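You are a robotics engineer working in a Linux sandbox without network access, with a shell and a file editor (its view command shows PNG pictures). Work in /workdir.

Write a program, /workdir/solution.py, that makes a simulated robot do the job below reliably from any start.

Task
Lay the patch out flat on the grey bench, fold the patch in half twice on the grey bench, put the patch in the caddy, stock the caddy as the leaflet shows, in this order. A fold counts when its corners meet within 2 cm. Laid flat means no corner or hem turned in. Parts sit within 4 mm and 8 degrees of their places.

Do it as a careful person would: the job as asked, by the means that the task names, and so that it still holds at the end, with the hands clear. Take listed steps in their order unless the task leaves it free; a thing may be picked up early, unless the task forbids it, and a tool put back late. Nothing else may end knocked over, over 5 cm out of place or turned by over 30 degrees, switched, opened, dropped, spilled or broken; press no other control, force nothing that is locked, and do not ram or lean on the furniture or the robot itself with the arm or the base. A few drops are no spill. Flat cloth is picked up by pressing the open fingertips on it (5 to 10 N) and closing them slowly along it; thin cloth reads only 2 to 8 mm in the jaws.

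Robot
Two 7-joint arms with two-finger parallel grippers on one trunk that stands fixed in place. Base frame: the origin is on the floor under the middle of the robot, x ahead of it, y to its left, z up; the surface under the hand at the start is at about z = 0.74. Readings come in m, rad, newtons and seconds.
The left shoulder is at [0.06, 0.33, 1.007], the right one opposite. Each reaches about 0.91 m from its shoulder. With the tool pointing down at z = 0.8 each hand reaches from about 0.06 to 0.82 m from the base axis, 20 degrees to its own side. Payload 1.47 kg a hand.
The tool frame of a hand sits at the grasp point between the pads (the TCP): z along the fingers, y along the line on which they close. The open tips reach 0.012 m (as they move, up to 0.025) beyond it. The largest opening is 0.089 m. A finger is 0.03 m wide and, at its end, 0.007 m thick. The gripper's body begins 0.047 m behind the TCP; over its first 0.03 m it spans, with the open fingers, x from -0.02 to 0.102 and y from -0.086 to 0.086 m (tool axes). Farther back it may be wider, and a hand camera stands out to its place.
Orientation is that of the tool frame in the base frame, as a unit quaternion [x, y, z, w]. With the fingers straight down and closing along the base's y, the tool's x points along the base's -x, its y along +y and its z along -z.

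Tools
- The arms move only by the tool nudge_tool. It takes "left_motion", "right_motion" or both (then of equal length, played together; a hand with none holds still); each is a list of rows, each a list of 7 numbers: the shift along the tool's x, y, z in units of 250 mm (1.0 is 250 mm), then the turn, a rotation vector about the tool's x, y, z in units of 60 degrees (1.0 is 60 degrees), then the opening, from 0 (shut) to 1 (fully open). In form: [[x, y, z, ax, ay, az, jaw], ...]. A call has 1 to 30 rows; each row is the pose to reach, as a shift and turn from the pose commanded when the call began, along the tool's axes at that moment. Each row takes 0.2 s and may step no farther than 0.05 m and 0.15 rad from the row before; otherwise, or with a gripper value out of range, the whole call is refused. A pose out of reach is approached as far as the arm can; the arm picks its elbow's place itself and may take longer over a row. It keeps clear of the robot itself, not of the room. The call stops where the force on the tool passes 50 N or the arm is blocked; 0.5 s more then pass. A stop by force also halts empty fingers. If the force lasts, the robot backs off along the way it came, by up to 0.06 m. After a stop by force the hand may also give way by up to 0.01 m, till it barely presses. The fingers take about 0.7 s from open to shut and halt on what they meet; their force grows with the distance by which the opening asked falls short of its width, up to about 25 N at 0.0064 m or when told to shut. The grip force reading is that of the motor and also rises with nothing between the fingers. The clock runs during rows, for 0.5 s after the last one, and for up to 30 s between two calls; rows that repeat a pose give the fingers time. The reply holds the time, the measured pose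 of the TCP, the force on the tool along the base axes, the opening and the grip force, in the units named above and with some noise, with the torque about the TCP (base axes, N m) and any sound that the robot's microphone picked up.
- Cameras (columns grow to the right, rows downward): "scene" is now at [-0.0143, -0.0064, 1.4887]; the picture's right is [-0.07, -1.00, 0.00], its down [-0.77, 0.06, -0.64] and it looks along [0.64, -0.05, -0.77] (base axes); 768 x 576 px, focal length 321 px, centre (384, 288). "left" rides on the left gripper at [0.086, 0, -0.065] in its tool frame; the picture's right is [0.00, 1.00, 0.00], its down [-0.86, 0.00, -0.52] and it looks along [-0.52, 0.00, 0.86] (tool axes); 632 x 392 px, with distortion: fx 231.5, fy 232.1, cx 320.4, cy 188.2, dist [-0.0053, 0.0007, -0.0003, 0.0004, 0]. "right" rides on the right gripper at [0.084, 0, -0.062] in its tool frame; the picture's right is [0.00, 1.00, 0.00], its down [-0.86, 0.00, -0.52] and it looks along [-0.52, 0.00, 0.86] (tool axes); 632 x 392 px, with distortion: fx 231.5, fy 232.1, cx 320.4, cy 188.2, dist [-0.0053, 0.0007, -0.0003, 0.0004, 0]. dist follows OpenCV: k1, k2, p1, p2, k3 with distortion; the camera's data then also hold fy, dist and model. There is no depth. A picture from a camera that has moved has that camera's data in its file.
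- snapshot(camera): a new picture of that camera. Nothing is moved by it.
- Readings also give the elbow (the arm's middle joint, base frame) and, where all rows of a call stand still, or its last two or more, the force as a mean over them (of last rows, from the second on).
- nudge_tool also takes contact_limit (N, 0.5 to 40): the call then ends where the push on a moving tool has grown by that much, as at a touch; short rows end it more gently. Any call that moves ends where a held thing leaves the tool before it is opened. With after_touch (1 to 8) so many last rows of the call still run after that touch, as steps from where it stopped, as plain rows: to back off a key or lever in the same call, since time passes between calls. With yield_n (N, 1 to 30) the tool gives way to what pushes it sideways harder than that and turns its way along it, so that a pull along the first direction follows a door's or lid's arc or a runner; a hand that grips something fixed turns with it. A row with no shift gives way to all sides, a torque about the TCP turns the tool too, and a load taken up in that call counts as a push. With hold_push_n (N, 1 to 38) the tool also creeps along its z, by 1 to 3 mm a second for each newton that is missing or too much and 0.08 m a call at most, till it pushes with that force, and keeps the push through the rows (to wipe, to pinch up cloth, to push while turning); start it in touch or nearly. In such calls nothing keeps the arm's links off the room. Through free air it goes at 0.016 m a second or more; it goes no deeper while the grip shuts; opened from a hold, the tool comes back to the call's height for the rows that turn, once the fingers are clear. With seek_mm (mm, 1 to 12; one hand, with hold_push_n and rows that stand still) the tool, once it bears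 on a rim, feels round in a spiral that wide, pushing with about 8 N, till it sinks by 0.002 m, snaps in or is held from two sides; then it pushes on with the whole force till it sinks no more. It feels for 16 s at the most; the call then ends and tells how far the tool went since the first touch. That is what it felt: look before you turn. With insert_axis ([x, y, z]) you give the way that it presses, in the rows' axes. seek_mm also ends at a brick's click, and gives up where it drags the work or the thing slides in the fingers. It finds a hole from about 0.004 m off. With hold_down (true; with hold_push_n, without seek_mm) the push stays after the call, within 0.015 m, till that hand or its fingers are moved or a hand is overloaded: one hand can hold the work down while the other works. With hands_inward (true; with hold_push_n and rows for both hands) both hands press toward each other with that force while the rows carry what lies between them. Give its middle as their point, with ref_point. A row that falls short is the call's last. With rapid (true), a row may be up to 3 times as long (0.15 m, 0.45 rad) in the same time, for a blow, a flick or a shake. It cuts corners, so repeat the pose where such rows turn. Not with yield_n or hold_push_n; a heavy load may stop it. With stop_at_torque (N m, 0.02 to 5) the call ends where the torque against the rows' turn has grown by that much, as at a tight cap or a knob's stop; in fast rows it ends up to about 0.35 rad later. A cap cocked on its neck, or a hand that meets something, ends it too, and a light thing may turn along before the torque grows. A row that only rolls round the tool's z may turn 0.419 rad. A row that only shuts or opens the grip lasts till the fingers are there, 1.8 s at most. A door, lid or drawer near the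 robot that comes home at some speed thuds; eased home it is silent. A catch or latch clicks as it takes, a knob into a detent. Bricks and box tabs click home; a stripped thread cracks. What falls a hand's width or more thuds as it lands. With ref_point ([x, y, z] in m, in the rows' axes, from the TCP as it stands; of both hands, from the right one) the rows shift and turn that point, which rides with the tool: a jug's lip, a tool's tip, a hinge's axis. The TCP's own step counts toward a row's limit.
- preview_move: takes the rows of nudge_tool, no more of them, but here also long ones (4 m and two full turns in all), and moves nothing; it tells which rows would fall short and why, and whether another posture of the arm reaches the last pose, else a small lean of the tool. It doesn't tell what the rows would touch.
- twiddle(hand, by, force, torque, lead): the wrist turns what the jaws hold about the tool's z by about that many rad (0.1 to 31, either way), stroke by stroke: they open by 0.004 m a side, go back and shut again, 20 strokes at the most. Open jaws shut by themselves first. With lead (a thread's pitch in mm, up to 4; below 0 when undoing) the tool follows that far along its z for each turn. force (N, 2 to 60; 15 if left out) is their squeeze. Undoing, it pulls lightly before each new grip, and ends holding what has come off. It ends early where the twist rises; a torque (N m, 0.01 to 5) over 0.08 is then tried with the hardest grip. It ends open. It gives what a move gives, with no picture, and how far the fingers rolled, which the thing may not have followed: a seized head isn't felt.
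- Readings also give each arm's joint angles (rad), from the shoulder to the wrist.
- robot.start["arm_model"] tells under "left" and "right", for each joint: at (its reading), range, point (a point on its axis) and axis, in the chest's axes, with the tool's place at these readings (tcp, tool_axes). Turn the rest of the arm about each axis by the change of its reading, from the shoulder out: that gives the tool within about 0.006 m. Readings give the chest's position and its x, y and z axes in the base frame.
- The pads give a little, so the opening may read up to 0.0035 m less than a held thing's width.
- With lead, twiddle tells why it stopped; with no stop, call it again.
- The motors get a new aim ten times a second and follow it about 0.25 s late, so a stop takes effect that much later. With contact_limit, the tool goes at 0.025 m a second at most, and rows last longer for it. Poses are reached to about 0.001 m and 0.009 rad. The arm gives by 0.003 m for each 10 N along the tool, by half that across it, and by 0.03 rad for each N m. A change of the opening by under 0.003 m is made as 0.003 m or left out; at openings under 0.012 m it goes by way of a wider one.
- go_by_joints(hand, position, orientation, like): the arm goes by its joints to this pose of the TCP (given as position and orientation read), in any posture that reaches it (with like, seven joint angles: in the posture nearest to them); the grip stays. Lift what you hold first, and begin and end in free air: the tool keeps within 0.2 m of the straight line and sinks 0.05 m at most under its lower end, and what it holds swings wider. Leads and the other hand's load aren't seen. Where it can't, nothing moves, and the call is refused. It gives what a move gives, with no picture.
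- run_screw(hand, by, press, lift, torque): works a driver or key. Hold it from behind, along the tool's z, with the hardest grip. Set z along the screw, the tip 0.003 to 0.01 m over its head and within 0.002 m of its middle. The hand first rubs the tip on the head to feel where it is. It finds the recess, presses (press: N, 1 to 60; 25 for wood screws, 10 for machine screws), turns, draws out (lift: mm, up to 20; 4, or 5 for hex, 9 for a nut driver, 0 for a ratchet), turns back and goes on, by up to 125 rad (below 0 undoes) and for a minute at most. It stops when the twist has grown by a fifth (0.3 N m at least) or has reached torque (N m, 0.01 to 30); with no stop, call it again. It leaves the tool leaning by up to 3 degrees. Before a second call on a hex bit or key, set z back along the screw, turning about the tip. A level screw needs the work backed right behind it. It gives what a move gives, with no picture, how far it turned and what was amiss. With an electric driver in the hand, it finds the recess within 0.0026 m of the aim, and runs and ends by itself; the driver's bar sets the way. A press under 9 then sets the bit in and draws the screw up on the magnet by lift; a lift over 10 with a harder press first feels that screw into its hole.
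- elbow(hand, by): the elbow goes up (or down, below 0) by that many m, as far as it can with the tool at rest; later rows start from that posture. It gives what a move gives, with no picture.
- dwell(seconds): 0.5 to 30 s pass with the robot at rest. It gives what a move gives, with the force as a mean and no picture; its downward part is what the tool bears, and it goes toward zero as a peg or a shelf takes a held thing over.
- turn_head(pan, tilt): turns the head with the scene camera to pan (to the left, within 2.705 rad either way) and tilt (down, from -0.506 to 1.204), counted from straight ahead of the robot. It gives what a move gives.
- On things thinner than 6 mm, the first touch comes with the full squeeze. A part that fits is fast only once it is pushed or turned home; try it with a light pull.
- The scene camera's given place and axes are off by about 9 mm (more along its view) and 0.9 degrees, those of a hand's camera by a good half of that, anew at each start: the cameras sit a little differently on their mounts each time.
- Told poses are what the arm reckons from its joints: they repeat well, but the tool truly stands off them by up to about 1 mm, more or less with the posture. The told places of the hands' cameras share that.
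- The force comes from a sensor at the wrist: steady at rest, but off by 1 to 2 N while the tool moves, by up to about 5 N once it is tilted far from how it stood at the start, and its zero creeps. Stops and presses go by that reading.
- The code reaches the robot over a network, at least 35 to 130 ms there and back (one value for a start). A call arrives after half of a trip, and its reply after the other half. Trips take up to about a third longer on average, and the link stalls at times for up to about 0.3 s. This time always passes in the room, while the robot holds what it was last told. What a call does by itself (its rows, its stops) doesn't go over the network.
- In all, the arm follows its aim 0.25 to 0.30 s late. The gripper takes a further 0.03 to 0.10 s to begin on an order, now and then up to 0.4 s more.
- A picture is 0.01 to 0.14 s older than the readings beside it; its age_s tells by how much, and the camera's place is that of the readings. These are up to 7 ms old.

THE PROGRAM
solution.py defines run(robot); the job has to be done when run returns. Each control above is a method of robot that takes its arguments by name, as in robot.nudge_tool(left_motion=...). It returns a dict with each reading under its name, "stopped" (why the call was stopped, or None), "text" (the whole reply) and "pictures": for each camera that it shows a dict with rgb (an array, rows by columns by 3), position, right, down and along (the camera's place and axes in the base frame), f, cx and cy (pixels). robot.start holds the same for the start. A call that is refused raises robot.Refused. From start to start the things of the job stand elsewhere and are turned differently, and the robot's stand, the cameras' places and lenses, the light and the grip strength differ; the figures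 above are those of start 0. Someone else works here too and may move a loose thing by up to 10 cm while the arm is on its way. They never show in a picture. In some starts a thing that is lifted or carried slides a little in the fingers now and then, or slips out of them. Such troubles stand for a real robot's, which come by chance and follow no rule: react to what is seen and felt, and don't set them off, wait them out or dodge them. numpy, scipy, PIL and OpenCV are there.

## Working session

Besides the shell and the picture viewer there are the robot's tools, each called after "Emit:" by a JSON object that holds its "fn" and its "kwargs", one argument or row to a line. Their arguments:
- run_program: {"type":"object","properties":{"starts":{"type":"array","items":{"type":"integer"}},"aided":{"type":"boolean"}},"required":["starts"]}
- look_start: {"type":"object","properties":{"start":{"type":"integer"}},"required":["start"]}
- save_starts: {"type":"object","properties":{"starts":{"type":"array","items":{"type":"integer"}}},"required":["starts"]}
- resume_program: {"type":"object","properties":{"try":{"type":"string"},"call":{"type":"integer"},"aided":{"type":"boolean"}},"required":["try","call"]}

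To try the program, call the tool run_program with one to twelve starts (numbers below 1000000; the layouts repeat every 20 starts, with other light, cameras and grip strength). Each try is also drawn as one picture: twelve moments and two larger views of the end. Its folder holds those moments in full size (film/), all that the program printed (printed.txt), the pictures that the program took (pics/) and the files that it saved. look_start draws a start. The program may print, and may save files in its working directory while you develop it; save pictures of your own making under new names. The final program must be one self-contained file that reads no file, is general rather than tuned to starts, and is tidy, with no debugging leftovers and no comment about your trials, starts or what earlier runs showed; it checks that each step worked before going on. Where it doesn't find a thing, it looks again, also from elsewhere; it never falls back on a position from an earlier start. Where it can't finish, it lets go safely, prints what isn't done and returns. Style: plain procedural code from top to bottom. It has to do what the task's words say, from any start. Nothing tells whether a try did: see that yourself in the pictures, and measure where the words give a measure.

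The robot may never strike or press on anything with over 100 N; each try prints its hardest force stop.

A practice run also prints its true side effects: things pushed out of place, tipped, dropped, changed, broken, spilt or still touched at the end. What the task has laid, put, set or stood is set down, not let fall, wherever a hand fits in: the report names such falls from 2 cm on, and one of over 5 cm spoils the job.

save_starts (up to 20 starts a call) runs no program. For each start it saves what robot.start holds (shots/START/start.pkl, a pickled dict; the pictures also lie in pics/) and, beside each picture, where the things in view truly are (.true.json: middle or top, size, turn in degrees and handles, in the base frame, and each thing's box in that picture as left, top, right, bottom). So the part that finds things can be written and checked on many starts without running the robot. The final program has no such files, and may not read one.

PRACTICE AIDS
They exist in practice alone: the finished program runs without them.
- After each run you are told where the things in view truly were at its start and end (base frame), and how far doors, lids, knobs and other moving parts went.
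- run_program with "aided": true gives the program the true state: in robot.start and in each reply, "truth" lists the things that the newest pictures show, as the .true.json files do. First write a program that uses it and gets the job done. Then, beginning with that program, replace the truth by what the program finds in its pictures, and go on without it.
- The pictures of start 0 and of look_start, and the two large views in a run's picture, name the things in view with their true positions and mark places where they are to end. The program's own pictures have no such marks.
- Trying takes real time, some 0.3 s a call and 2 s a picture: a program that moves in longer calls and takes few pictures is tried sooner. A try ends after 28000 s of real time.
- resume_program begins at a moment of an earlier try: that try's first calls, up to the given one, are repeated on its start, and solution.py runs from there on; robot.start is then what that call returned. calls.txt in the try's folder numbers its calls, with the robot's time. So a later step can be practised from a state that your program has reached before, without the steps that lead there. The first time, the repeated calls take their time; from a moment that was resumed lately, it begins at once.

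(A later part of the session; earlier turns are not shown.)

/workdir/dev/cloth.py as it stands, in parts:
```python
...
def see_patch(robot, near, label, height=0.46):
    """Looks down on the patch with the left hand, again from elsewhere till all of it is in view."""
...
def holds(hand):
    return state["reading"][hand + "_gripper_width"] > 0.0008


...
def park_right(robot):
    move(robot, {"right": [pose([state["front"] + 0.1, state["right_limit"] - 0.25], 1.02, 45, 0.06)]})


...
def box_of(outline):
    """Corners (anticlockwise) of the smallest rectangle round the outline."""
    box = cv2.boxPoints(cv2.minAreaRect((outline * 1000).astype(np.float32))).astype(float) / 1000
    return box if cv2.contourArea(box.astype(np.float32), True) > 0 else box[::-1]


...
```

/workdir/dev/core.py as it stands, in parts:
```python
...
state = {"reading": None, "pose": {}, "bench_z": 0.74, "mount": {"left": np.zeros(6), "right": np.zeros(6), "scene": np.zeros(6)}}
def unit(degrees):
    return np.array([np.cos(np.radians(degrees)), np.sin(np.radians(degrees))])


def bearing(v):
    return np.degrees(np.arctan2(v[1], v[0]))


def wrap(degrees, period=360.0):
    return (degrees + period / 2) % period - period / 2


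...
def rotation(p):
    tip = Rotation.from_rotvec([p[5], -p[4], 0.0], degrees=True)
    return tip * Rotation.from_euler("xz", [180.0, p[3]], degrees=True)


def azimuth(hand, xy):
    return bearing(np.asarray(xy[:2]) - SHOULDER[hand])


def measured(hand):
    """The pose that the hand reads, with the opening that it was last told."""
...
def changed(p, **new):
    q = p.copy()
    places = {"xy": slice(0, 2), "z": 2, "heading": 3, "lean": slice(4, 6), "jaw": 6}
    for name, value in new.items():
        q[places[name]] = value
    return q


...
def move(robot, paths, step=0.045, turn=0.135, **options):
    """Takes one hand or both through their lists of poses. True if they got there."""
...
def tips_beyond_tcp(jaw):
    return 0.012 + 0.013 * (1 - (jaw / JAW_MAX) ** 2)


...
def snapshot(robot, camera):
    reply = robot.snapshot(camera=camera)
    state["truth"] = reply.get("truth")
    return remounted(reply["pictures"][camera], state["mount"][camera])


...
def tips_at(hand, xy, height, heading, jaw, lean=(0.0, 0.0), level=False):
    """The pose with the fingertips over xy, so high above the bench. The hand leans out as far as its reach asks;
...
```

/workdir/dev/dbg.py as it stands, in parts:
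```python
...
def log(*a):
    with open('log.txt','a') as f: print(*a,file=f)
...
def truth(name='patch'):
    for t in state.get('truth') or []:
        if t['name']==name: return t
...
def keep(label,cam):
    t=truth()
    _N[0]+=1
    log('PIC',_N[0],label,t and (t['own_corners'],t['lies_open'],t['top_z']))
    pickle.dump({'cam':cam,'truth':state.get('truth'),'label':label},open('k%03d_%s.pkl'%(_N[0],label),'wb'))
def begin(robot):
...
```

View /tmp/m.png

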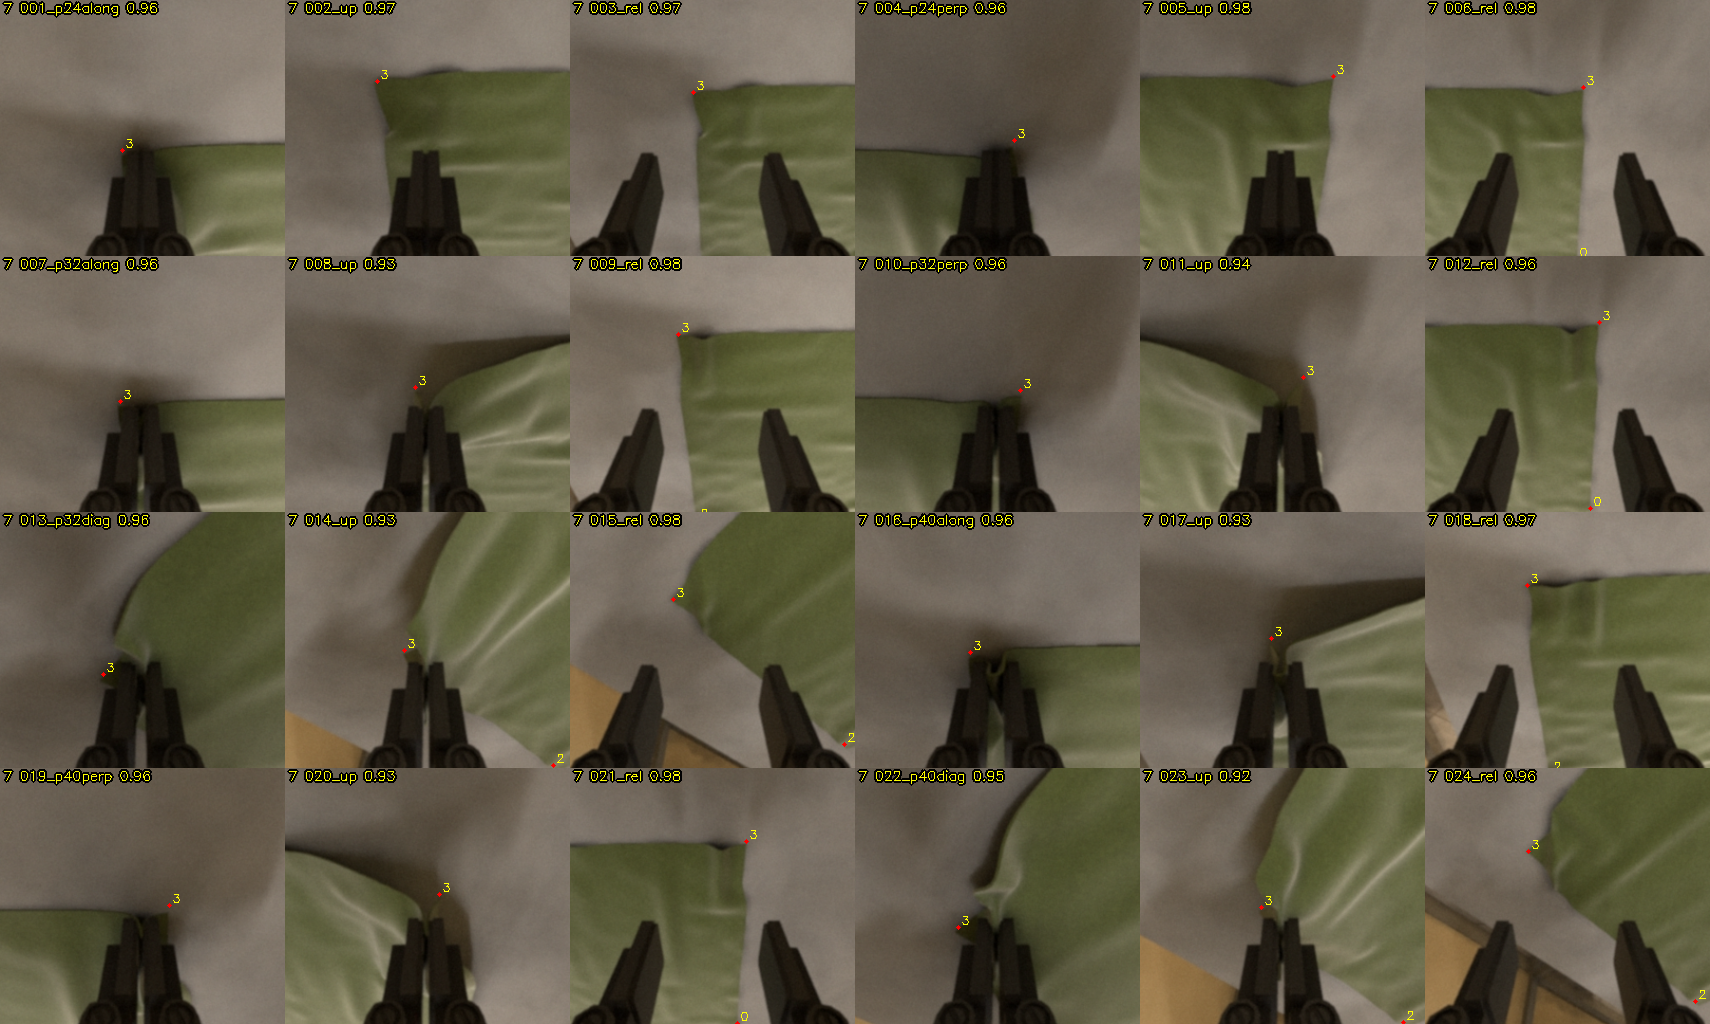

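```bash
cd /workdir
cat > dev/hands.py <<'E'


def pinch(robot, grasps):
    """Pinches the cloth. For each hand: the place, the heading, the opening, and the shift while it shuts."""
    for heights, step in (((0.16, 0.08), 0.045), ((0.025, 0.007), 0.025)):
        move(robot, {hand: [tips_at(hand, xy, height, heading, jaw, level=True) for height in heights]
                     for hand, (xy, heading, jaw, _) in grasps.items()}, step=step)
    for hand in grasps:
        move(robot, {hand: [measured(hand)] * 3}, hold_push_n=6)
    for hand, (_, _, jaw, shift) in grasps.items():
        p, count = measured(hand), int(jaw / 0.006)
        rows = [changed(p, jaw=jaw * (1 - k / count), xy=p[:2] + np.multiply(shift, k / count), heading=p[3] + 0.3 * (k % 2))
                for k in range(1, count + 1)]
        move(robot, {hand: rows + rows[-1:] * 3}, hold_push_n=7)
    for hand in grasps: keep('pinch', snapshot(robot, hand))
    move(robot, {hand: [changed(measured(hand), z=measured(hand)[2] + 0.03)] for hand in grasps})
    return all(holds(hand) for hand in grasps)


def tips_of(hand):
    p = measured(hand)
    return p[:3] + tips_beyond_tcp(p[6]) * rotation(p).apply([0, 0, 1.0])


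def let_go(robot, hands, jaw=0.045):
    move(robot, {hand: [changed(measured(hand), jaw=jaw)] for hand in hands})
    move(robot, {hand: [changed(measured(hand), z=state["bench_z"] + 0.2)] for hand in hands})


def carry(robot, stations, step=0.045, **options):
    """Takes both hands along, as they stand to each other. A station: the middle between them, the height,
    the bearing from the right hand to the left and the span."""
    line = bearing(tips_of("left") - tips_of("right"))
    paths = {}
    for hand, side in (("left", 0.5), ("right", -0.5)):
        heading = measured(hand)[3] - line
        paths[hand] = [tips_at(hand, np.add(xy, side * span * unit(turn)), height, heading + turn, 0, level=True)
                       for xy, height, turn, span in stations]
    return move(robot, paths, step=step, **options)


def span_now():
    return np.linalg.norm((tips_of("left") - tips_of("right"))[:2])


def middle_now():
    return (tips_of("left") + tips_of("right"))[:2] / 2
E
cat > dev/exp6.py <<'E'

def corners(robot):
    snapshot(robot,'scene'); return np.array(truth()['own_corners'])[:,:2]
def run(robot):
    begin(robot)
    for h in ('left','right'): state['pose'][h][6]=0.06
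    state['reading']=robot.dwell(seconds=0.5)
    state['front']=0.22; state['right_limit']=0.08
    jaw=0.036
    for mode,far,way in [('along',1,1),('along',0,-1),('perp',1,1),('perp',0,-1),('diag',1,1),('diag',0,-1),('along',1,-1),('diag',1,-1)]:
        c=corners(robot); order=np.argsort(c[:,0]); pair=c[order[2:] if far else order[:2]]; pair=pair[np.argsort(pair[:,1])]
        line=bearing(pair[1]-pair[0]); along=unit(line); inward=unit(line+90)*(1 if far else -1)
        g={}
        for hand,k,s in (('right',0,1),('left',1,-1)):
            if mode=='along': d=s*along; xy=pair[k]+d*(jaw/2+0.009)+inward*0.012
            elif mode=='perp': d=inward; xy=pair[k]+d*(jaw/2+0.009)+s*along*0.014
            else: d=(inward+s*along)/2**.5; xy=pair[k]+d*(jaw/2+0.018)
            az=azimuth(hand,xy)
            g[hand]=(xy,30+wrap(bearing(d)+90-30,180) if hand=='right' else 20+wrap(bearing(d)+90-20,180),jaw,d*jaw/2)
        log('TRIAL',mode,far,way)
        if not pinch(robot,g):
            log('FAILED'); let_go(robot,['left','right']); continue
        span=span_now(); mid=middle_now(); y=state['right_limit']+0.18; L=0.31
        x=state['front']+(0.02 if way>0 else 0.41)
        carry(robot,[(mid+inward*0.1,0.2,line,span),([x,y],L+0.07,90,span)])
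        carry(robot,[([x,y],L+0.07,90,span+0.06)],step=0.01,contact_limit=2)
        log('STRETCH',span,span_now(),state['reading']['stopped'])
        span=span_now()-0.006
        keep('hang',snapshot(robot,'scene'))
        carry(robot,[([x+way*a,y],h,90,span) for a,h in ((0,L+0.05),(0.04,L),(0.19,0.5*L),(L+0.04,0.035),(L+0.06,0.007))],step=0.035)
        let_go(robot,['left','right'])
        park_right(robot)
        see_patch(robot,[state['front']+0.22,y],mode)
E
cat dev/core.py dev/calib.py dev/cloth.py dev/hands.py dev/dbg.py dev/exp6.py > solution.py
```

```text
(no output)
```

Emit:
{"fn": "resume_program", "kwargs": {
  "try": "runs/008_start7",
  "call": 58,
  "aided": true
}}

```text
start 7: the program ran to its end; ended at 345 s after 145 calls; force stops 0; side effects: none; picture: runs/010_start7/film.png
truly, at the start (base frame, m): patch middle [0.401, 0.213, 0.762], its own corners [[0.393, 0.223, 0.741], [0.321, 0.15, 0.772], [0.363, 0.206, 0.804], [0.527, 0.302, 0.742]], 23% lying open; grey bench top [0.575, -0.05, 0.74], turned -90.0 degrees; caddy top [0.393, -0.38, 0.746], turned -90.0 degrees; eyelet tin middle [0.521, -0.182, 0.76], turned 57.0 degrees; needle case middle [0.413, -0.069, 0.771], turned -149.0 degrees; twine spool middle [0.338, -0.131, 0.768], turned 158.0 degrees; beeswax block middle [0.289, 0.02, 0.761], turned 22.0 degrees; pole splint middle [0.343, -0.209, 0.773], turned -75.0 degrees; seam sealer bottle middle [0.46, -0.141, 0.775], turned 117.0 degrees; patch tape roll middle [0.49, -0.049, 0.755], turned -45.0 degrees; caddy middle [0.425, -0.38, 0.762], turned -90.0 degrees; leaflet middle [0.778, -0.34, 0.873], turned -86.0 degrees
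truly, at the end (base frame, m): patch middle [0.327, 0.268, 0.747], its own corners [[0.296, 0.107, 0.741], [0.404, 0.248, 0.741], [0.34, 0.386, 0.746], [0.509, 0.274, 0.741]], 58% lying open; grey bench top [0.575, -0.05, 0.74], turned -90.0 degrees; eyelet tin middle [0.521, -0.182, 0.76], turned 57.0 degrees; needle case middle [0.413, -0.069, 0.771], turned -149.0 degrees; twine spool middle [0.338, -0.131, 0.768], turned 158.0 degrees; beeswax block middle [0.289, 0.02, 0.761], turned 22.0 degrees; pole splint middle [0.343, -0.209, 0.773], turned -75.0 degrees; seam sealer bottle middle [0.46, -0.141, 0.775], turned 117.0 degrees; patch tape roll middle [0.49, -0.049, 0.755], turned -45.0 degrees
```

```bash
cd /workdir && python3 dev/km.py /tmp/m.png 8 0.6 crop=130,0,500,330 runs/010_start7/k*; cut -c1-330 runs/010_start7/log.txt | sed 's/q\[[^]]*\]*//g' | grep -v pinch | grep -E -B1 -A1 'TRIAL|STRETCH|FAILED' | cut -c1-260 | grep -v '^--'
```

```text
TRIAL along 1 1
 119.2 (   11)  r [0.5609, 0.0978, 0.8441] [-1.0, 0.0, 0.0] F[0.2, 0.3, -0.3] w0.0355 g0.0  l [0.567, 0.3561, 0.8432] [-1.0, 0.0, 0.0] F[0.3, -0.1, -0.1] w0.036 g0.0 
 134.8 (   73) stopped in row 2 (right hand): the force on the tool changed by as much as was asked; the commanded pose now lies on the row's line, as far along as the tool got l [0.2403, 0.3809, 1.1445] [1.0, -0.0, -0.0] F[0.2, -2.0, 0.0] w0.0024 g22.8  r [0.
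STRETCH 0.2230288968390784 0.24214927733816025 stopped in row 2 (right hand): the force on the tool changed by as much as was asked; the commanded pose now lies on the row's line, as far along as the tool got
PIC 3 hang ([[0.253, 0.131, 1.108], [0.194, 0.11, 0.836], [0.189, 0.42, 0.834], [0.252, 0.383, 1.106]], 0.16, 1.132)
PIC 4 along ([[0.62, 0.107, 0.741], [0.29, 0.107, 0.746], [0.292, 0.423, 0.741], [0.622, 0.412, 0.741]], 0.99, 0.75)
TRIAL along 0 -1
 151.8 (  114)  r [0.3016, 0.1335, 0.8437] [-0.0, -0.0, 0.0] F[-0.2, 0.1, -0.1] w0.0355 g0.1  l [0.3029, 0.3953, 0.8434] [-0.0, -0.0, 0.0] F[0.1, 0.0, 0.1] w0.0365 g0.1 
 166.7 (  179) stopped in row 2 (left hand): the force on the tool changed by as much as was asked; the commanded pose now lies on the row's line, as far along as the tool got l [0.6297, 0.3817, 1.1447] [1.0, 0.0, -0.0] F[0.2, -1.6, 0.1] w0.0024 g20.8  r [0.61
STRETCH 0.22651395071905206 0.24128844461265034 stopped in row 2 (left hand): the force on the tool changed by as much as was asked; the commanded pose now lies on the row's line, as far along as the tool got
PIC 7 hang ([[0.644, 0.092, 0.854], [0.627, 0.133, 1.113], [0.617, 0.384, 1.106], [0.629, 0.394, 0.835]], 0.13, 1.148)
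PIC 9 along ([[0.572, 0.098, 0.741], [0.244, 0.113, 0.741], [0.249, 0.413, 0.741], [0.578, 0.41, 0.741]], 0.98, 0.752)
TRIAL perp 1 1
 185.9 (  231)  r [0.5455, 0.1121, 0.8425] [89.0, -0.0, 0.0] F[-0.1, 0.1, -0.3] w0.0371 g0.2  l [0.5493, 0.3964, 0.8417] [89.0, -0.0, 0.0] F[0.4, 0.1, 0.4] w0.0365 g0.1 
 200.2 (  289) stopped in row 2 (left hand): the force on the tool changed by as much as was asked; the commanded pose now lies on the row's line, as far along as the tool got l [0.2409, 0.4043, 1.146] [90.0, -0.0, -0.0] F[0.0, -1.3, -0.2] w0.0024 g27.3  r [0.
STRETCH 0.28499840606792837 0.2910903097230954 stopped in row 2 (left hand): the force on the tool changed by as much as was asked; the commanded pose now lies on the row's line, as far along as the tool got
PIC 12 hang ([[0.242, 0.101, 1.107], [0.263, 0.11, 0.829], [0.258, 0.41, 0.827], [0.247, 0.418, 1.107]], 0.06, 1.134)
PIC 13 perp ([[0.623, 0.109, 0.741], [0.317, 0.11, 0.741], [0.319, 0.421, 0.741], [0.627, 0.415, 0.741]], 0.91, 0.766)
TRIAL perp 0 -1
 218.8 (  342)  r [0.3442, 0.1248, 0.8433] [90.0, 0.0, -0.0] F[0.0, 0.1, -0.3] w0.036 g0.0  l [0.3471, 0.4066, 0.8425] [90.0, 0.0, -0.0] F[0.2, 0.0, -0.1] w0.036 g0.1 
 232.2 (  401) stopped in row 2 (left hand): the force on the tool changed by as much as was asked; the commanded pose now lies on the row's line, as far along as the tool got l [0.6309, 0.4026, 1.1441] [90.0, -0.0, 1.0] F[0.0, -1.8, 0.3] w0.0024 g27.8  r [0.6
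STRETCH 0.28360291588856457 0.28513295696311197 stopped in row 2 (left hand): the force on the tool changed by as much as was asked; the commanded pose now lies on the row's line, as far along as the tool got
PIC 16 hang ([[0.65, 0.086, 0.85], [0.62, 0.114, 1.113], [0.625, 0.418, 1.108], [0.635, 0.394, 0.827]], 0.09, 1.149)
PIC 18 perp ([[0.503, 0.105, 0.741], [0.274, 0.104, 0.741], [0.235, 0.411, 0.741], [0.498, 0.417, 0.741]], 0.82, 0.766)
TRIAL diag 1 1
 251.8 (  451)  r [0.4766, 0.131, 0.8437] [46.0, -0.0, 0.0] F[0.5, 0.2, -0.2] w0.0355 g0.0  l [0.4724, 0.3919, 0.8434] [-44.0, 0.0, 0.0] F[0.2, 0.1, 0.2] w0.0355 g0.0 
 262.1 (  503)  r [0.4647, 0.1427, 0.79] [46.0, 0.0, 0.0] F[0.3, 0.0, -0.1] w0.0 g11.9  l [0.4607, 0.3774, 0.7922] [-44.0, 0.0, -0.0] F[0.4, 0.0, -0.2] w0.0024 g18.4 
FAILED
 263.3 (  508)  l [0.4607, 0.3774, 0.7922] [-44.0, 0.0, -0.0] F[0.4, -0.1, 0.0] w0.0451 g0.1  r [0.4647, 0.1426, 0.79] [46.0, 0.0, 0.0] F[0.2, 0.0, 0.0] w0.0451 g0.1 
 264.9 (  510)  l [0.4608, 0.3776, 0.9405] [-44.0, 0.0, -0.0] F[0.2, 0.2, 0.0] w0.0451 g0.0  r [0.4648, 0.1426, 0.94] [46.0, 0.0, 0.0] F[0.2, 0.3, -0.3] w0.0451 g0.1 
TRIAL diag 0 -1
 268.8 (  517)  r [0.2975, 0.1399, 0.8431] [-36.0, -0.0, -0.0] F[0.0, 0.3, 0.1] w0.0365 g0.1  l [0.256, 0.3888, 0.8432] [55.0, -0.0, -0.0] F[0.3, 0.1, -0.1] w0.0365 g0.0 
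 282.3 (  581)  l [0.4927, 0.3883, 1.0518] [50.0, 0.0, 0.0] F[0.4, 0.0, 0.1] w0.0019 g21.1  r [0.4925, 0.1651, 1.0399] [-39.0, 18.0, -17.0] F[0.5, -0.1, 0.0] w0.0019 g28.4  right hand out of reach, approached as far as the arm can: row 1 (row 1: the arm 
STRETCH 0.2273697110844835 0.23058539502887684 None
PIC 23 hang ([[0.496, 0.079, 0.82], [0.498, 0.147, 0.956], [0.464, 0.398, 1.024], [0.481, 0.362, 0.741]], 0.18, 1.038)
PIC 24 diag ([[0.514, 0.076, 0.741], [0.459, 0.149, 0.741], [0.481, 0.423, 0.741], [0.483, 0.372, 0.741]], 0.28, 0.784)
TRIAL along 1 -1
 296.7 (  611)  r [0.5008, 0.1012, 0.844] [6.0, 0.0, 0.0] F[0.5, 0.2, 0.1] w0.0355 g0.0  l [0.4749, 0.3427, 0.8431] [6.0, -0.0, -0.0] F[0.3, 0.0, 0.1] w0.036 g0.1 
 313.8 (  741)  l [0.6311, 0.3936, 1.1449] [1.0, -0.0, -0.0] F[0.1, -0.3, -0.1] w0.0029 g12.6  r [0.616, 0.1258, 1.1492] [1.0, 36.0, 1.0] F[0.4, 0.3, 0.4] w0.0032 g27.8 
STRETCH 0.20783658225229437 0.26751344247902925 None
PIC 27 hang ([[0.652, 0.108, 1.138], [0.657, 0.242, 0.989], [0.65, 0.394, 1.058], [0.65, 0.283, 0.908]], 0.16, 1.157)
PIC 29 along ([[0.296, 0.107, 0.741], [0.404, 0.248, 0.741], [0.34, 0.386, 0.746], [0.509, 0.274, 0.741]], 0.58, 0.783)
TRIAL diag 1 -1
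 333.4 (  806)  r [0.4449, 0.2349, 0.9204] [-31.0, -48.0, 31.0] F[21.1, 1.1, -15.7] w0.0381 g7.0  l [0.4749, 0.291, 0.9275] [58.0, 1.0, -1.0] F[-20.7, -0.4, 14.5] w0.0328 g0.0  right hand out of reach, approached as far as the arm can: row 18 (row 18: the
 342.8 (  825)  r [0.4293, 0.246, 0.9287] [-27.0, -49.0, 30.0] F[0.4, 0.7, -0.6] w0.0 g22.3  l [0.4637, 0.3023, 0.9456] [59.0, -0.0, -0.0] F[0.1, 0.0, -0.2] w0.0 g22.6  right hand out of reach, approached as far as the arm can: row 1 (row 1: the arm is st
FAILED
 344.1 (  826)  l [0.4642, 0.3067, 0.9457] [60.0, -0.0, -0.0] F[0.4, 8.5, 0.3] w0.0448 g0.0  r [0.4348, 0.2453, 0.9283] [-28.0, -48.0, 31.0] F[-0.3, -7.7, -0.9] w0.044 g0.0 
```

View /tmp/m.png

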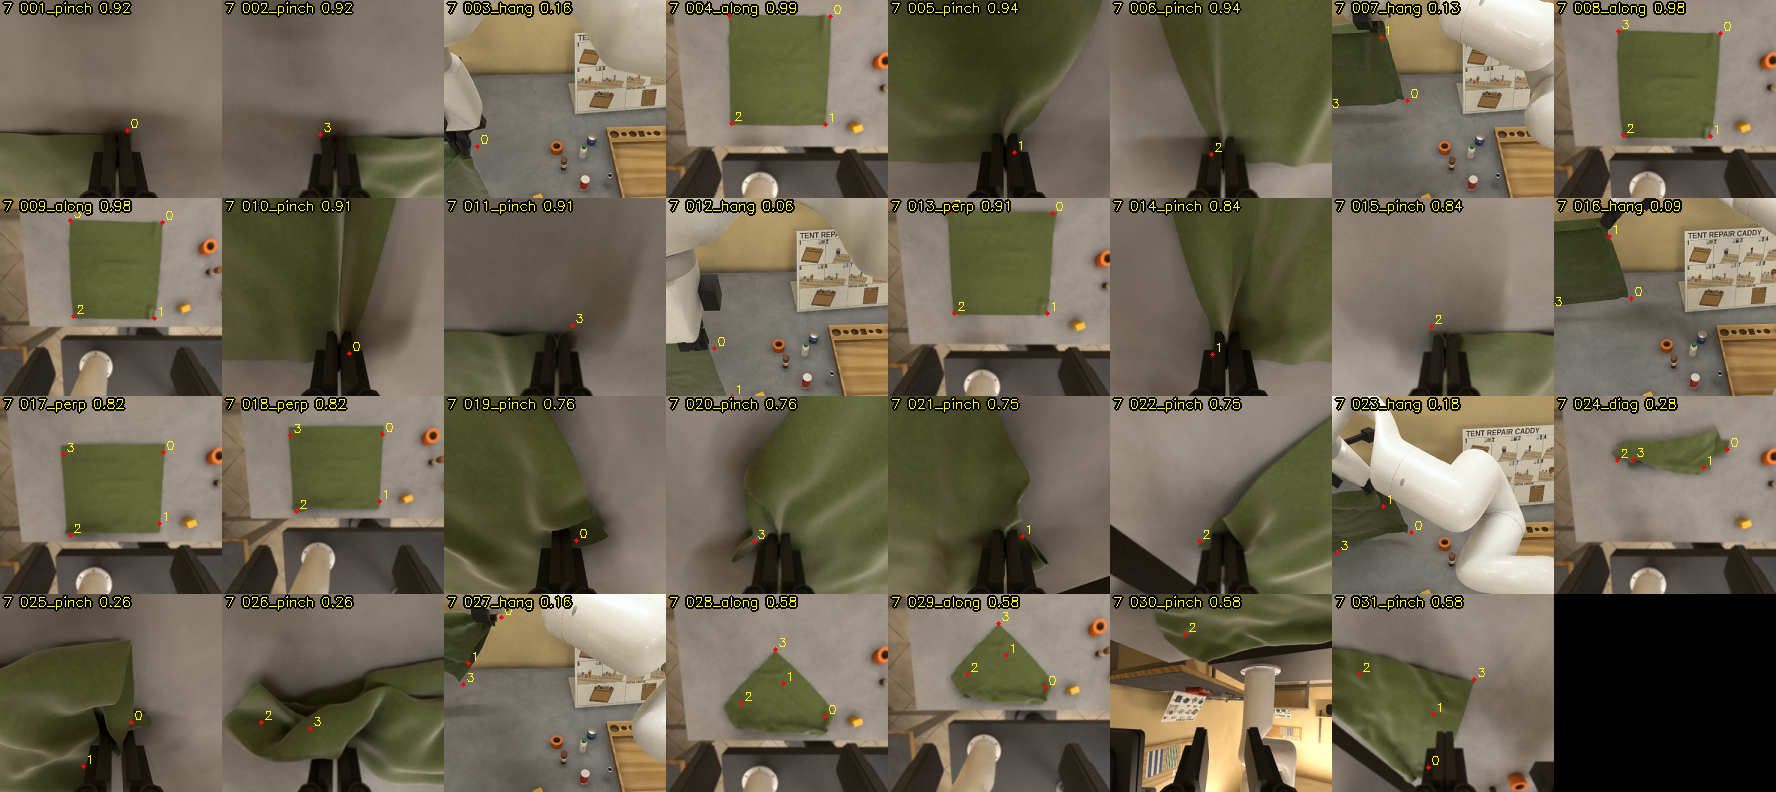

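```bash
cd /workdir
grep -n -E ' (14[0-9]|18[0-2])\.' runs/010_start7/calls.txt; grep -B1 'PIC 4 \|PIC 9 ' runs/010_start7/log.txt | cut -c1-150
```

```text
74:74 140.3 s nudge_tool
75:75 142.0 s nudge_tool
76:76 145.1 s nudge_tool
77:77 147.9 s nudge_tool
78:78 148.0 s snapshot
79:79 148.3 s snapshot
98:98 181.3 s nudge_tool
99:99 181.4 s snapshot
100:100 181.7 s snapshot
 147.9 (  108)  l [0.3457, 0.2603, 1.1069] [0.0, 22.0, 0.0] F[0.2, 0.2, 0.1] w0.0888 g0.0 q[0.9, -1.0, -0.3, 2.5, -0.5, 1.4, 0.7]
PIC 4 along ([[0.62, 0.107, 0.741], [0.29, 0.107, 0.746], [0.292, 0.423, 0.741], [0.622, 0.412, 0.741]], 0.99, 0.75)
--
 181.3 (  222)  l [0.2947, 0.2599, 1.1568] [0.0, 22.0, 0.0] F[0.2, -0.1, 0.3] w0.0888 g0.1 q[0.8, -1.1, -0.1, 2.4, -0.4, 1.5, 0.7]
PIC 9 along ([[0.572, 0.098, 0.741], [0.244, 0.113, 0.741], [0.249, 0.413, 0.741], [0.578, 0.41, 0.741]], 0.98, 0.752)
```

```bash
cd /workdir && cat > dev/exp7.py <<'E'

def corners(robot):
    snapshot(robot,'scene'); return np.array(truth()['own_corners'])[:,:2]
def gaps(robot,label):
    c=corners(robot); log('GAPS',label,[(i,j,np.round(1000*(c[j]-c[i])).tolist()) for i in range(4) for j in range(i) if np.linalg.norm(c[i]-c[j])<0.1])
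def one_hand(robot,hand,xy,heading,jaw,L,end,way,floor=0.0):
    ok=pinch(robot,{hand:(xy,heading,jaw,(0,0))})
    start=end-way*(L+0.05)
    move(robot,{hand:[tips_at(hand,xy,L+0.06,heading,0,level=True),tips_at(hand,start,L+0.06,heading,0,level=True)]})
    keep('hang',snapshot(robot,'scene'))
    move(robot,{hand:[tips_at(hand,start+way*a,h+floor,heading,0,level=True) for a,h in ((0,L+0.04),(0.03,L),(0.12,0.5*L),(L+0.03,0.035),(L+0.05,0.012))]},step=0.03)
    let_go(robot,[hand])
def run(robot):
    begin(robot)
    for h in ('left','right'): state['pose'][h][6]=0.06
    state['reading']=robot.dwell(seconds=0.5)
    state['front']=0.22; state['right_limit']=0.08
    jaw=0.038
    c=corners(robot); order=np.argsort(c[:,1]); r=c[order[:2]].mean(0); l=c[order[2:]].mean(0)
    line=bearing(l-r); along=unit(line)
    pinch(robot,{'right':(r+0.016*along,line,jaw,(0,0)),'left':(l-0.016*along,line,jaw,(0,0))})
    span=span_now(); mid=middle_now(); y=0.27; L=0.155; x=0.27; way=1
    carry(robot,[(mid,L+0.06,line,span),([x,y],L+0.06,90,span)])
    carry(robot,[([x,y],L+0.06,90,span+0.06)],step=0.01,contact_limit=2)
    log('STRETCH',span,span_now()); span=span_now()-0.006
    keep('hang',snapshot(robot,'scene'))
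    carry(robot,[([x+way*a,y],h,90,span) for a,h in ((0,L+0.04),(0.03,L),(0.12,0.5*L),(L+0.03,0.035),(L+0.05,0.010))],step=0.03)
    let_go(robot,['left','right']); park_right(robot)
    o=see_patch(robot,[x+0.13,y],'fold1',0.33); gaps(robot,'fold1')
    box=box_of(o); mid=box.mean(0)
    one_hand(robot,'left',mid,0,0.06,0.14,np.array([mid[0],0.17]),np.array([0,-1.0]))
    o=see_patch(robot,[mid[0],0.24],'fold2',0.28); gaps(robot,'fold2')
    box=box_of(o); mid=box.mean(0); edge=box[np.argsort(box[:,1])[:2]].mean(0)
    one_hand(robot,'left',edge+[0,0.034],0,0.056,0.14,np.array([mid[0],0.17]),np.array([0,-1.0]))
    o=see_patch(robot,[mid[0],0.24],'again',0.28); gaps(robot,'again')
E
cat dev/core.py dev/calib.py dev/cloth.py dev/hands.py dev/dbg.py dev/exp7.py > solution.py
```

```text
(no output)
```

Emit:
{"fn": "resume_program", "kwargs": {
  "try": "runs/010_start7",
  "call": 77,
  "aided": true
}}

```text
start 7: the program ran to its end; ended at 222 s after 49 calls; force stops 0; side effects: none; picture: runs/011_start7/film.png
truly, at the start (base frame, m): patch middle [0.401, 0.213, 0.762], its own corners [[0.393, 0.223, 0.741], [0.321, 0.15, 0.772], [0.363, 0.206, 0.804], [0.527, 0.302, 0.742]], 23% lying open; grey bench top [0.575, -0.05, 0.74], turned -90.0 degrees; caddy top [0.393, -0.38, 0.746], turned -90.0 degrees; eyelet tin middle [0.521, -0.182, 0.76], turned 57.0 degrees; needle case middle [0.413, -0.069, 0.771], turned -149.0 degrees; twine spool middle [0.338, -0.131, 0.768], turned 158.0 degrees; beeswax block middle [0.289, 0.02, 0.761], turned 22.0 degrees; pole splint middle [0.343, -0.209, 0.773], turned -75.0 degrees; seam sealer bottle middle [0.46, -0.141, 0.775], turned 117.0 degrees; patch tape roll middle [0.49, -0.049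, 0.755], turned -45.0 degrees; caddy middle [0.425, -0.38, 0.762], turned -90.0 degrees; leaflet middle [0.778, -0.34, 0.873], turned -86.0 degrees
truly, at the end (base frame, m): patch middle [0.395, 0.199, 0.748], its own corners [[0.303, 0.223, 0.748], [0.318, 0.2, 0.741], [0.315, 0.275, 0.741], [0.322, 0.27, 0.741]], 24% lying open; grey bench top [0.575, -0.05, 0.74], turned -90.0 degrees; caddy top [0.393, -0.38, 0.746], turned -90.0 degrees; eyelet tin middle [0.521, -0.182, 0.76], turned 57.0 degrees; needle case middle [0.413, -0.069, 0.771], turned -149.0 degrees; twine spool middle [0.338, -0.131, 0.768], turned 158.0 degrees; beeswax block middle [0.289, 0.02, 0.761], turned 22.0 degrees; pole splint middle [0.343, -0.209, 0.773], turned -75.0 degrees; seam sealer bottle middle [0.46, -0.141, 0.775], turned 117.0 degrees; patch tape roll middle [0.49, -0.049, 0.755], turned -45.0 degrees; caddy middle [0.425, -0.38, 0.762], turned -90.0 degrees
```

```bash
cd /workdir && python3 dev/km.py /tmp/m.png 4 1.0 crop=90,0,540,330 runs/011_start7/k*; cut -c1-330 runs/011_start7/log.txt | sed 's/q\[[^]]*\]*//g' | grep -E -A1 'GAPS|STRETCH|pinch' | cut -c1-220 | grep -v '^--'
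```

```text
PIC 1 pinch ([[0.607, 0.101, 0.741], [0.307, 0.107, 0.746], [0.308, 0.425, 0.741], [0.61, 0.413, 0.741]], 0.9, 0.76)
PIC 2 pinch ([[0.607, 0.101, 0.741], [0.307, 0.107, 0.746], [0.308, 0.425, 0.741], [0.61, 0.413, 0.741]], 0.9, 0.76)
 165.6 (  208)  r [0.4547, 0.1231, 0.7904] [90.0, -0.0, 0.0] F[0.1, 0.2, -0.2] w0.0024 g27.8  l [0.4572, 0.4018, 0.7931] [89.0, -0.0, 0.0] F[0.4, 0.1, 0.0] w0.0024 g27.7 
STRETCH 0.2787114145917755 0.2907318223383852
PIC 3 hang ([[0.28, 0.116, 0.8], [0.274, 0.114, 0.803], [0.273, 0.429, 0.801], [0.274, 0.421, 0.802]], 0.07, 0.968)
GAPS fold1 [(1, 0, [9.0, -2.0]), (3, 2, [-11.0, 3.0])]
 184.7 (  286)  l [0.4048, 0.2707, 0.8397] [-0.0, 0.0, -0.0] F[0.0, -0.3, 0.0] w0.0605 g0.1 
PIC 5 pinch ([[0.322, 0.143, 0.741], [0.316, 0.146, 0.747], [0.315, 0.394, 0.741], [0.326, 0.393, 0.741]], 0.41, 0.782)
 192.5 (  330)  l [0.4043, 0.2684, 0.7945] [0.0, -0.0, 0.0] F[0.0, 0.3, -0.1] w0.0035 g27.6 
GAPS fold2 [(1, 0, [-2.0, 2.0]), (2, 0, [-9.0, -28.0]), (2, 1, [-7.0, -30.0]), (3, 0, [-17.0, -23.0]), (3, 1, [-15.0, -25.0]), (3, 2, [-8.0, 5.0])]
 204.1 (  400)  l [0.4116, 0.1713, 0.8405] [-0.0, -0.0, 0.0] F[0.1, 0.5, -0.1] w0.0563 g0.0 
PIC 8 pinch ([[0.311, 0.252, 0.742], [0.312, 0.25, 0.741], [0.321, 0.278, 0.744], [0.327, 0.274, 0.741]], 0.22, 0.779)
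 211.1 (  450)  l [0.4115, 0.1708, 0.7972] [0.0, 0.0, -1.0] F[0.5, 0.2, 0.2] w0.0051 g4.2 
GAPS again [(1, 0, [-15.0, 23.0]), (2, 0, [-12.0, -52.0]), (2, 1, [3.0, -75.0]), (3, 0, [-19.0, -47.0]), (3, 1, [-4.0, -70.0]), (3, 2, [-7.0, 5.0])]
```

View /tmp/m.png

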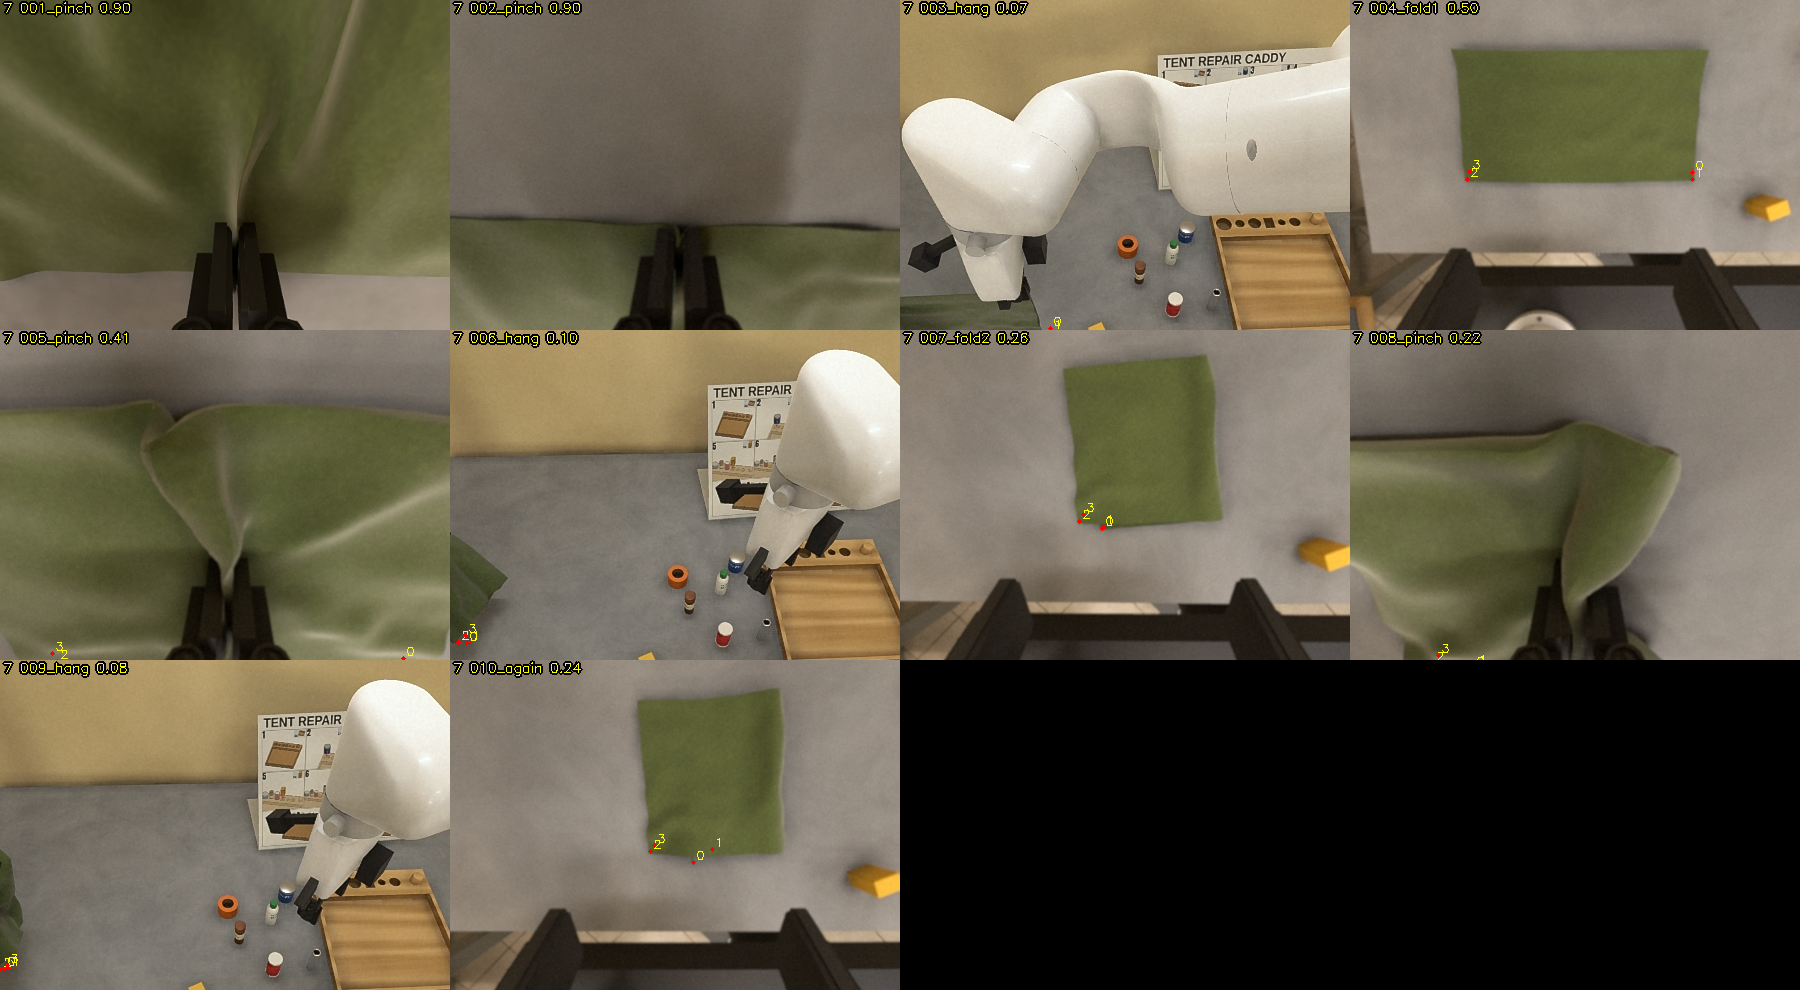

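```bash
cd /workdir
grep -n -E ' (17[5-9]|18[0-2]|199|20[0-2])\.' runs/011_start7/calls.txt; grep -B1 'PIC 4 \|PIC 7 ' runs/011_start7/log.txt | cut -c1-150
```

```text
94:94 175.7 s nudge_tool
95:95 178.5 s nudge_tool
96:96 182.5 s nudge_tool
97:97 182.6 s snapshot
109:109 200.3 s nudge_tool
110:110 202.0 s nudge_tool
111:111 202.1 s snapshot
112:112 202.4 s snapshot
 182.5 (  279)  l [0.3055, 0.2702, 0.9767] [0.0, 22.0, -0.0] F[0.0, 0.0, 0.1] w0.0883 g0.0 q[0.9, -1.3, -0.4, 2.9, -0.7, 1.3, 0.9]
PIC 4 fold1 ([[0.331, 0.11, 0.741], [0.322, 0.112, 0.748], [0.321, 0.429, 0.742], [0.332, 0.426, 0.741]], 0.5, 0.756)
--
 202.0 (  394)  l [0.3101, 0.2398, 0.9275] [0.0, 22.0, 0.0] F[0.1, 0.2, 0.2] w0.0888 g0.1 q[1.0, -1.2, -0.5, 3.0, -0.8, 1.1, 1.0]
PIC 7 fold2 ([[0.308, 0.274, 0.742], [0.31, 0.272, 0.741], [0.317, 0.302, 0.742], [0.325, 0.297, 0.741]], 0.26, 0.776)
```

```bash
cd /workdir && cat > dev/exp8.py <<'E'

def corners(robot):
    snapshot(robot,'scene'); return np.array(truth()['own_corners'])[:,:2]
def gaps(robot,label):
    c=corners(robot); log('GAPS',label,np.round(1000*(c-c[0])).tolist(),truth()['lies_open'],truth()['top_z'])
def side(robot,hand,p):
    return
def run(robot):
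    begin(robot)
    for h in ('left','right'): state['pose'][h][6]=0.06
    state['reading']=robot.dwell(seconds=0.5)
    state['front']=0.22; state['right_limit']=0.08
    hand='left'; way=np.array([0,-1.0])
    o=see_patch(robot,[0.4,0.24],'start',0.28); gaps(robot,'start')
    for mode,jaw in [('along',0.05),('along',0.07),('centre90',0.07),('centre0',0.085)]:
        box=box_of(o); mid=box.mean(0); edge=box[np.argsort(box[:,1])[:2]].mean(0); out=unit(bearing(edge-mid))
        if mode=='along':
            xy=edge-out*0.012; heading=bearing(out)+180; L=0.14
            pinch(robot,{hand:(xy,heading,jaw,(0,0))})
            end=np.array([0.40,0.17]); start=end-way*(L+0.08)
            move(robot,{hand:[tips_at(hand,xy-out*0.05,0.1,heading,0),tips_at(hand,xy-out*0.1,L+0.06,heading,0),tips_at(hand,start,L+0.06,90,0)]})
            keep('hang',snapshot(robot,'left'))
            move(robot,{hand:[tips_at(hand,start+way*a,h,90,0) for a,h in ((0,L+0.04),(0.03,L),(0.12,0.5*L),(L+0.04,0.035),(L+0.08,0.012))]},step=0.03)
        else:
            heading=bearing(out)+(180 if mode=='centre90' else 90)
            pinch(robot,{hand:(mid,heading,jaw,(0,0))})
            move(robot,{hand:[tips_at(hand,mid,0.16,heading,0),tips_at(hand,mid+[0.05,0],0.16,heading,0),tips_at(hand,mid,0.16,heading,0)]})
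            keep('hang',snapshot(robot,'left'))
            move(robot,{hand:[tips_at(hand,mid,0.010,heading,0)]},step=0.03)
        let_go(robot,[hand],jaw+0.01)
        o=see_patch(robot,[0.4,0.24],mode,0.28); gaps(robot,mode)
E
cat dev/core.py dev/calib.py dev/cloth.py dev/hands.py dev/dbg.py dev/exp8.py > solution.py
```

```text
(no output)
```

Emit:
{"fn": "resume_program", "kwargs": {
  "try": "runs/011_start7",
  "call": 110,
  "aided": true
}}

```text
start 7: the program ran to its end; ended at 301 s after 60 calls; force stops 0; side effects: none; picture: runs/012_start7/film.png
truly, at the start (base frame, m): patch middle [0.401, 0.213, 0.762], its own corners [[0.393, 0.223, 0.741], [0.321, 0.15, 0.772], [0.363, 0.206, 0.804], [0.527, 0.302, 0.742]], 23% lying open; grey bench top [0.575, -0.05, 0.74], turned -90.0 degrees; caddy top [0.393, -0.38, 0.746], turned -90.0 degrees; eyelet tin middle [0.521, -0.182, 0.76], turned 57.0 degrees; needle case middle [0.413, -0.069, 0.771], turned -149.0 degrees; twine spool middle [0.338, -0.131, 0.768], turned 158.0 degrees; beeswax block middle [0.289, 0.02, 0.761], turned 22.0 degrees; pole splint middle [0.343, -0.209, 0.773], turned -75.0 degrees; seam sealer bottle middle [0.46, -0.141, 0.775], turned 117.0 degrees; patch tape roll middle [0.49, -0.049, 0.755], turned -45.0 degrees; caddy middle [0.425, -0.38, 0.762], turned -90.0 degrees; leaflet middle [0.778, -0.34, 0.873], turned -86.0 degrees
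truly, at the end (base frame, m): patch middle [0.406, 0.242, 0.757], its own corners [[0.365, 0.295, 0.742], [0.393, 0.286, 0.741], [0.313, 0.257, 0.741], [0.328, 0.257, 0.741]], 17% lying open; grey bench top [0.575, -0.05, 0.74], turned -90.0 degrees; caddy top [0.393, -0.38, 0.746], turned -90.0 degrees; eyelet tin middle [0.521, -0.182, 0.76], turned 57.0 degrees; needle case middle [0.413, -0.069, 0.771], turned -149.0 degrees; twine spool middle [0.338, -0.131, 0.768], turned 158.0 degrees; beeswax block middle [0.289, 0.02, 0.761], turned 22.0 degrees; pole splint middle [0.343, -0.209, 0.773], turned -75.0 degrees; seam sealer bottle middle [0.46, -0.141, 0.775], turned 117.0 degrees; patch tape roll middle [0.49, -0.049, 0.755], turned -45.0 degrees; caddy middle [0.425, -0.38, 0.762], turned -90.0 degrees
```

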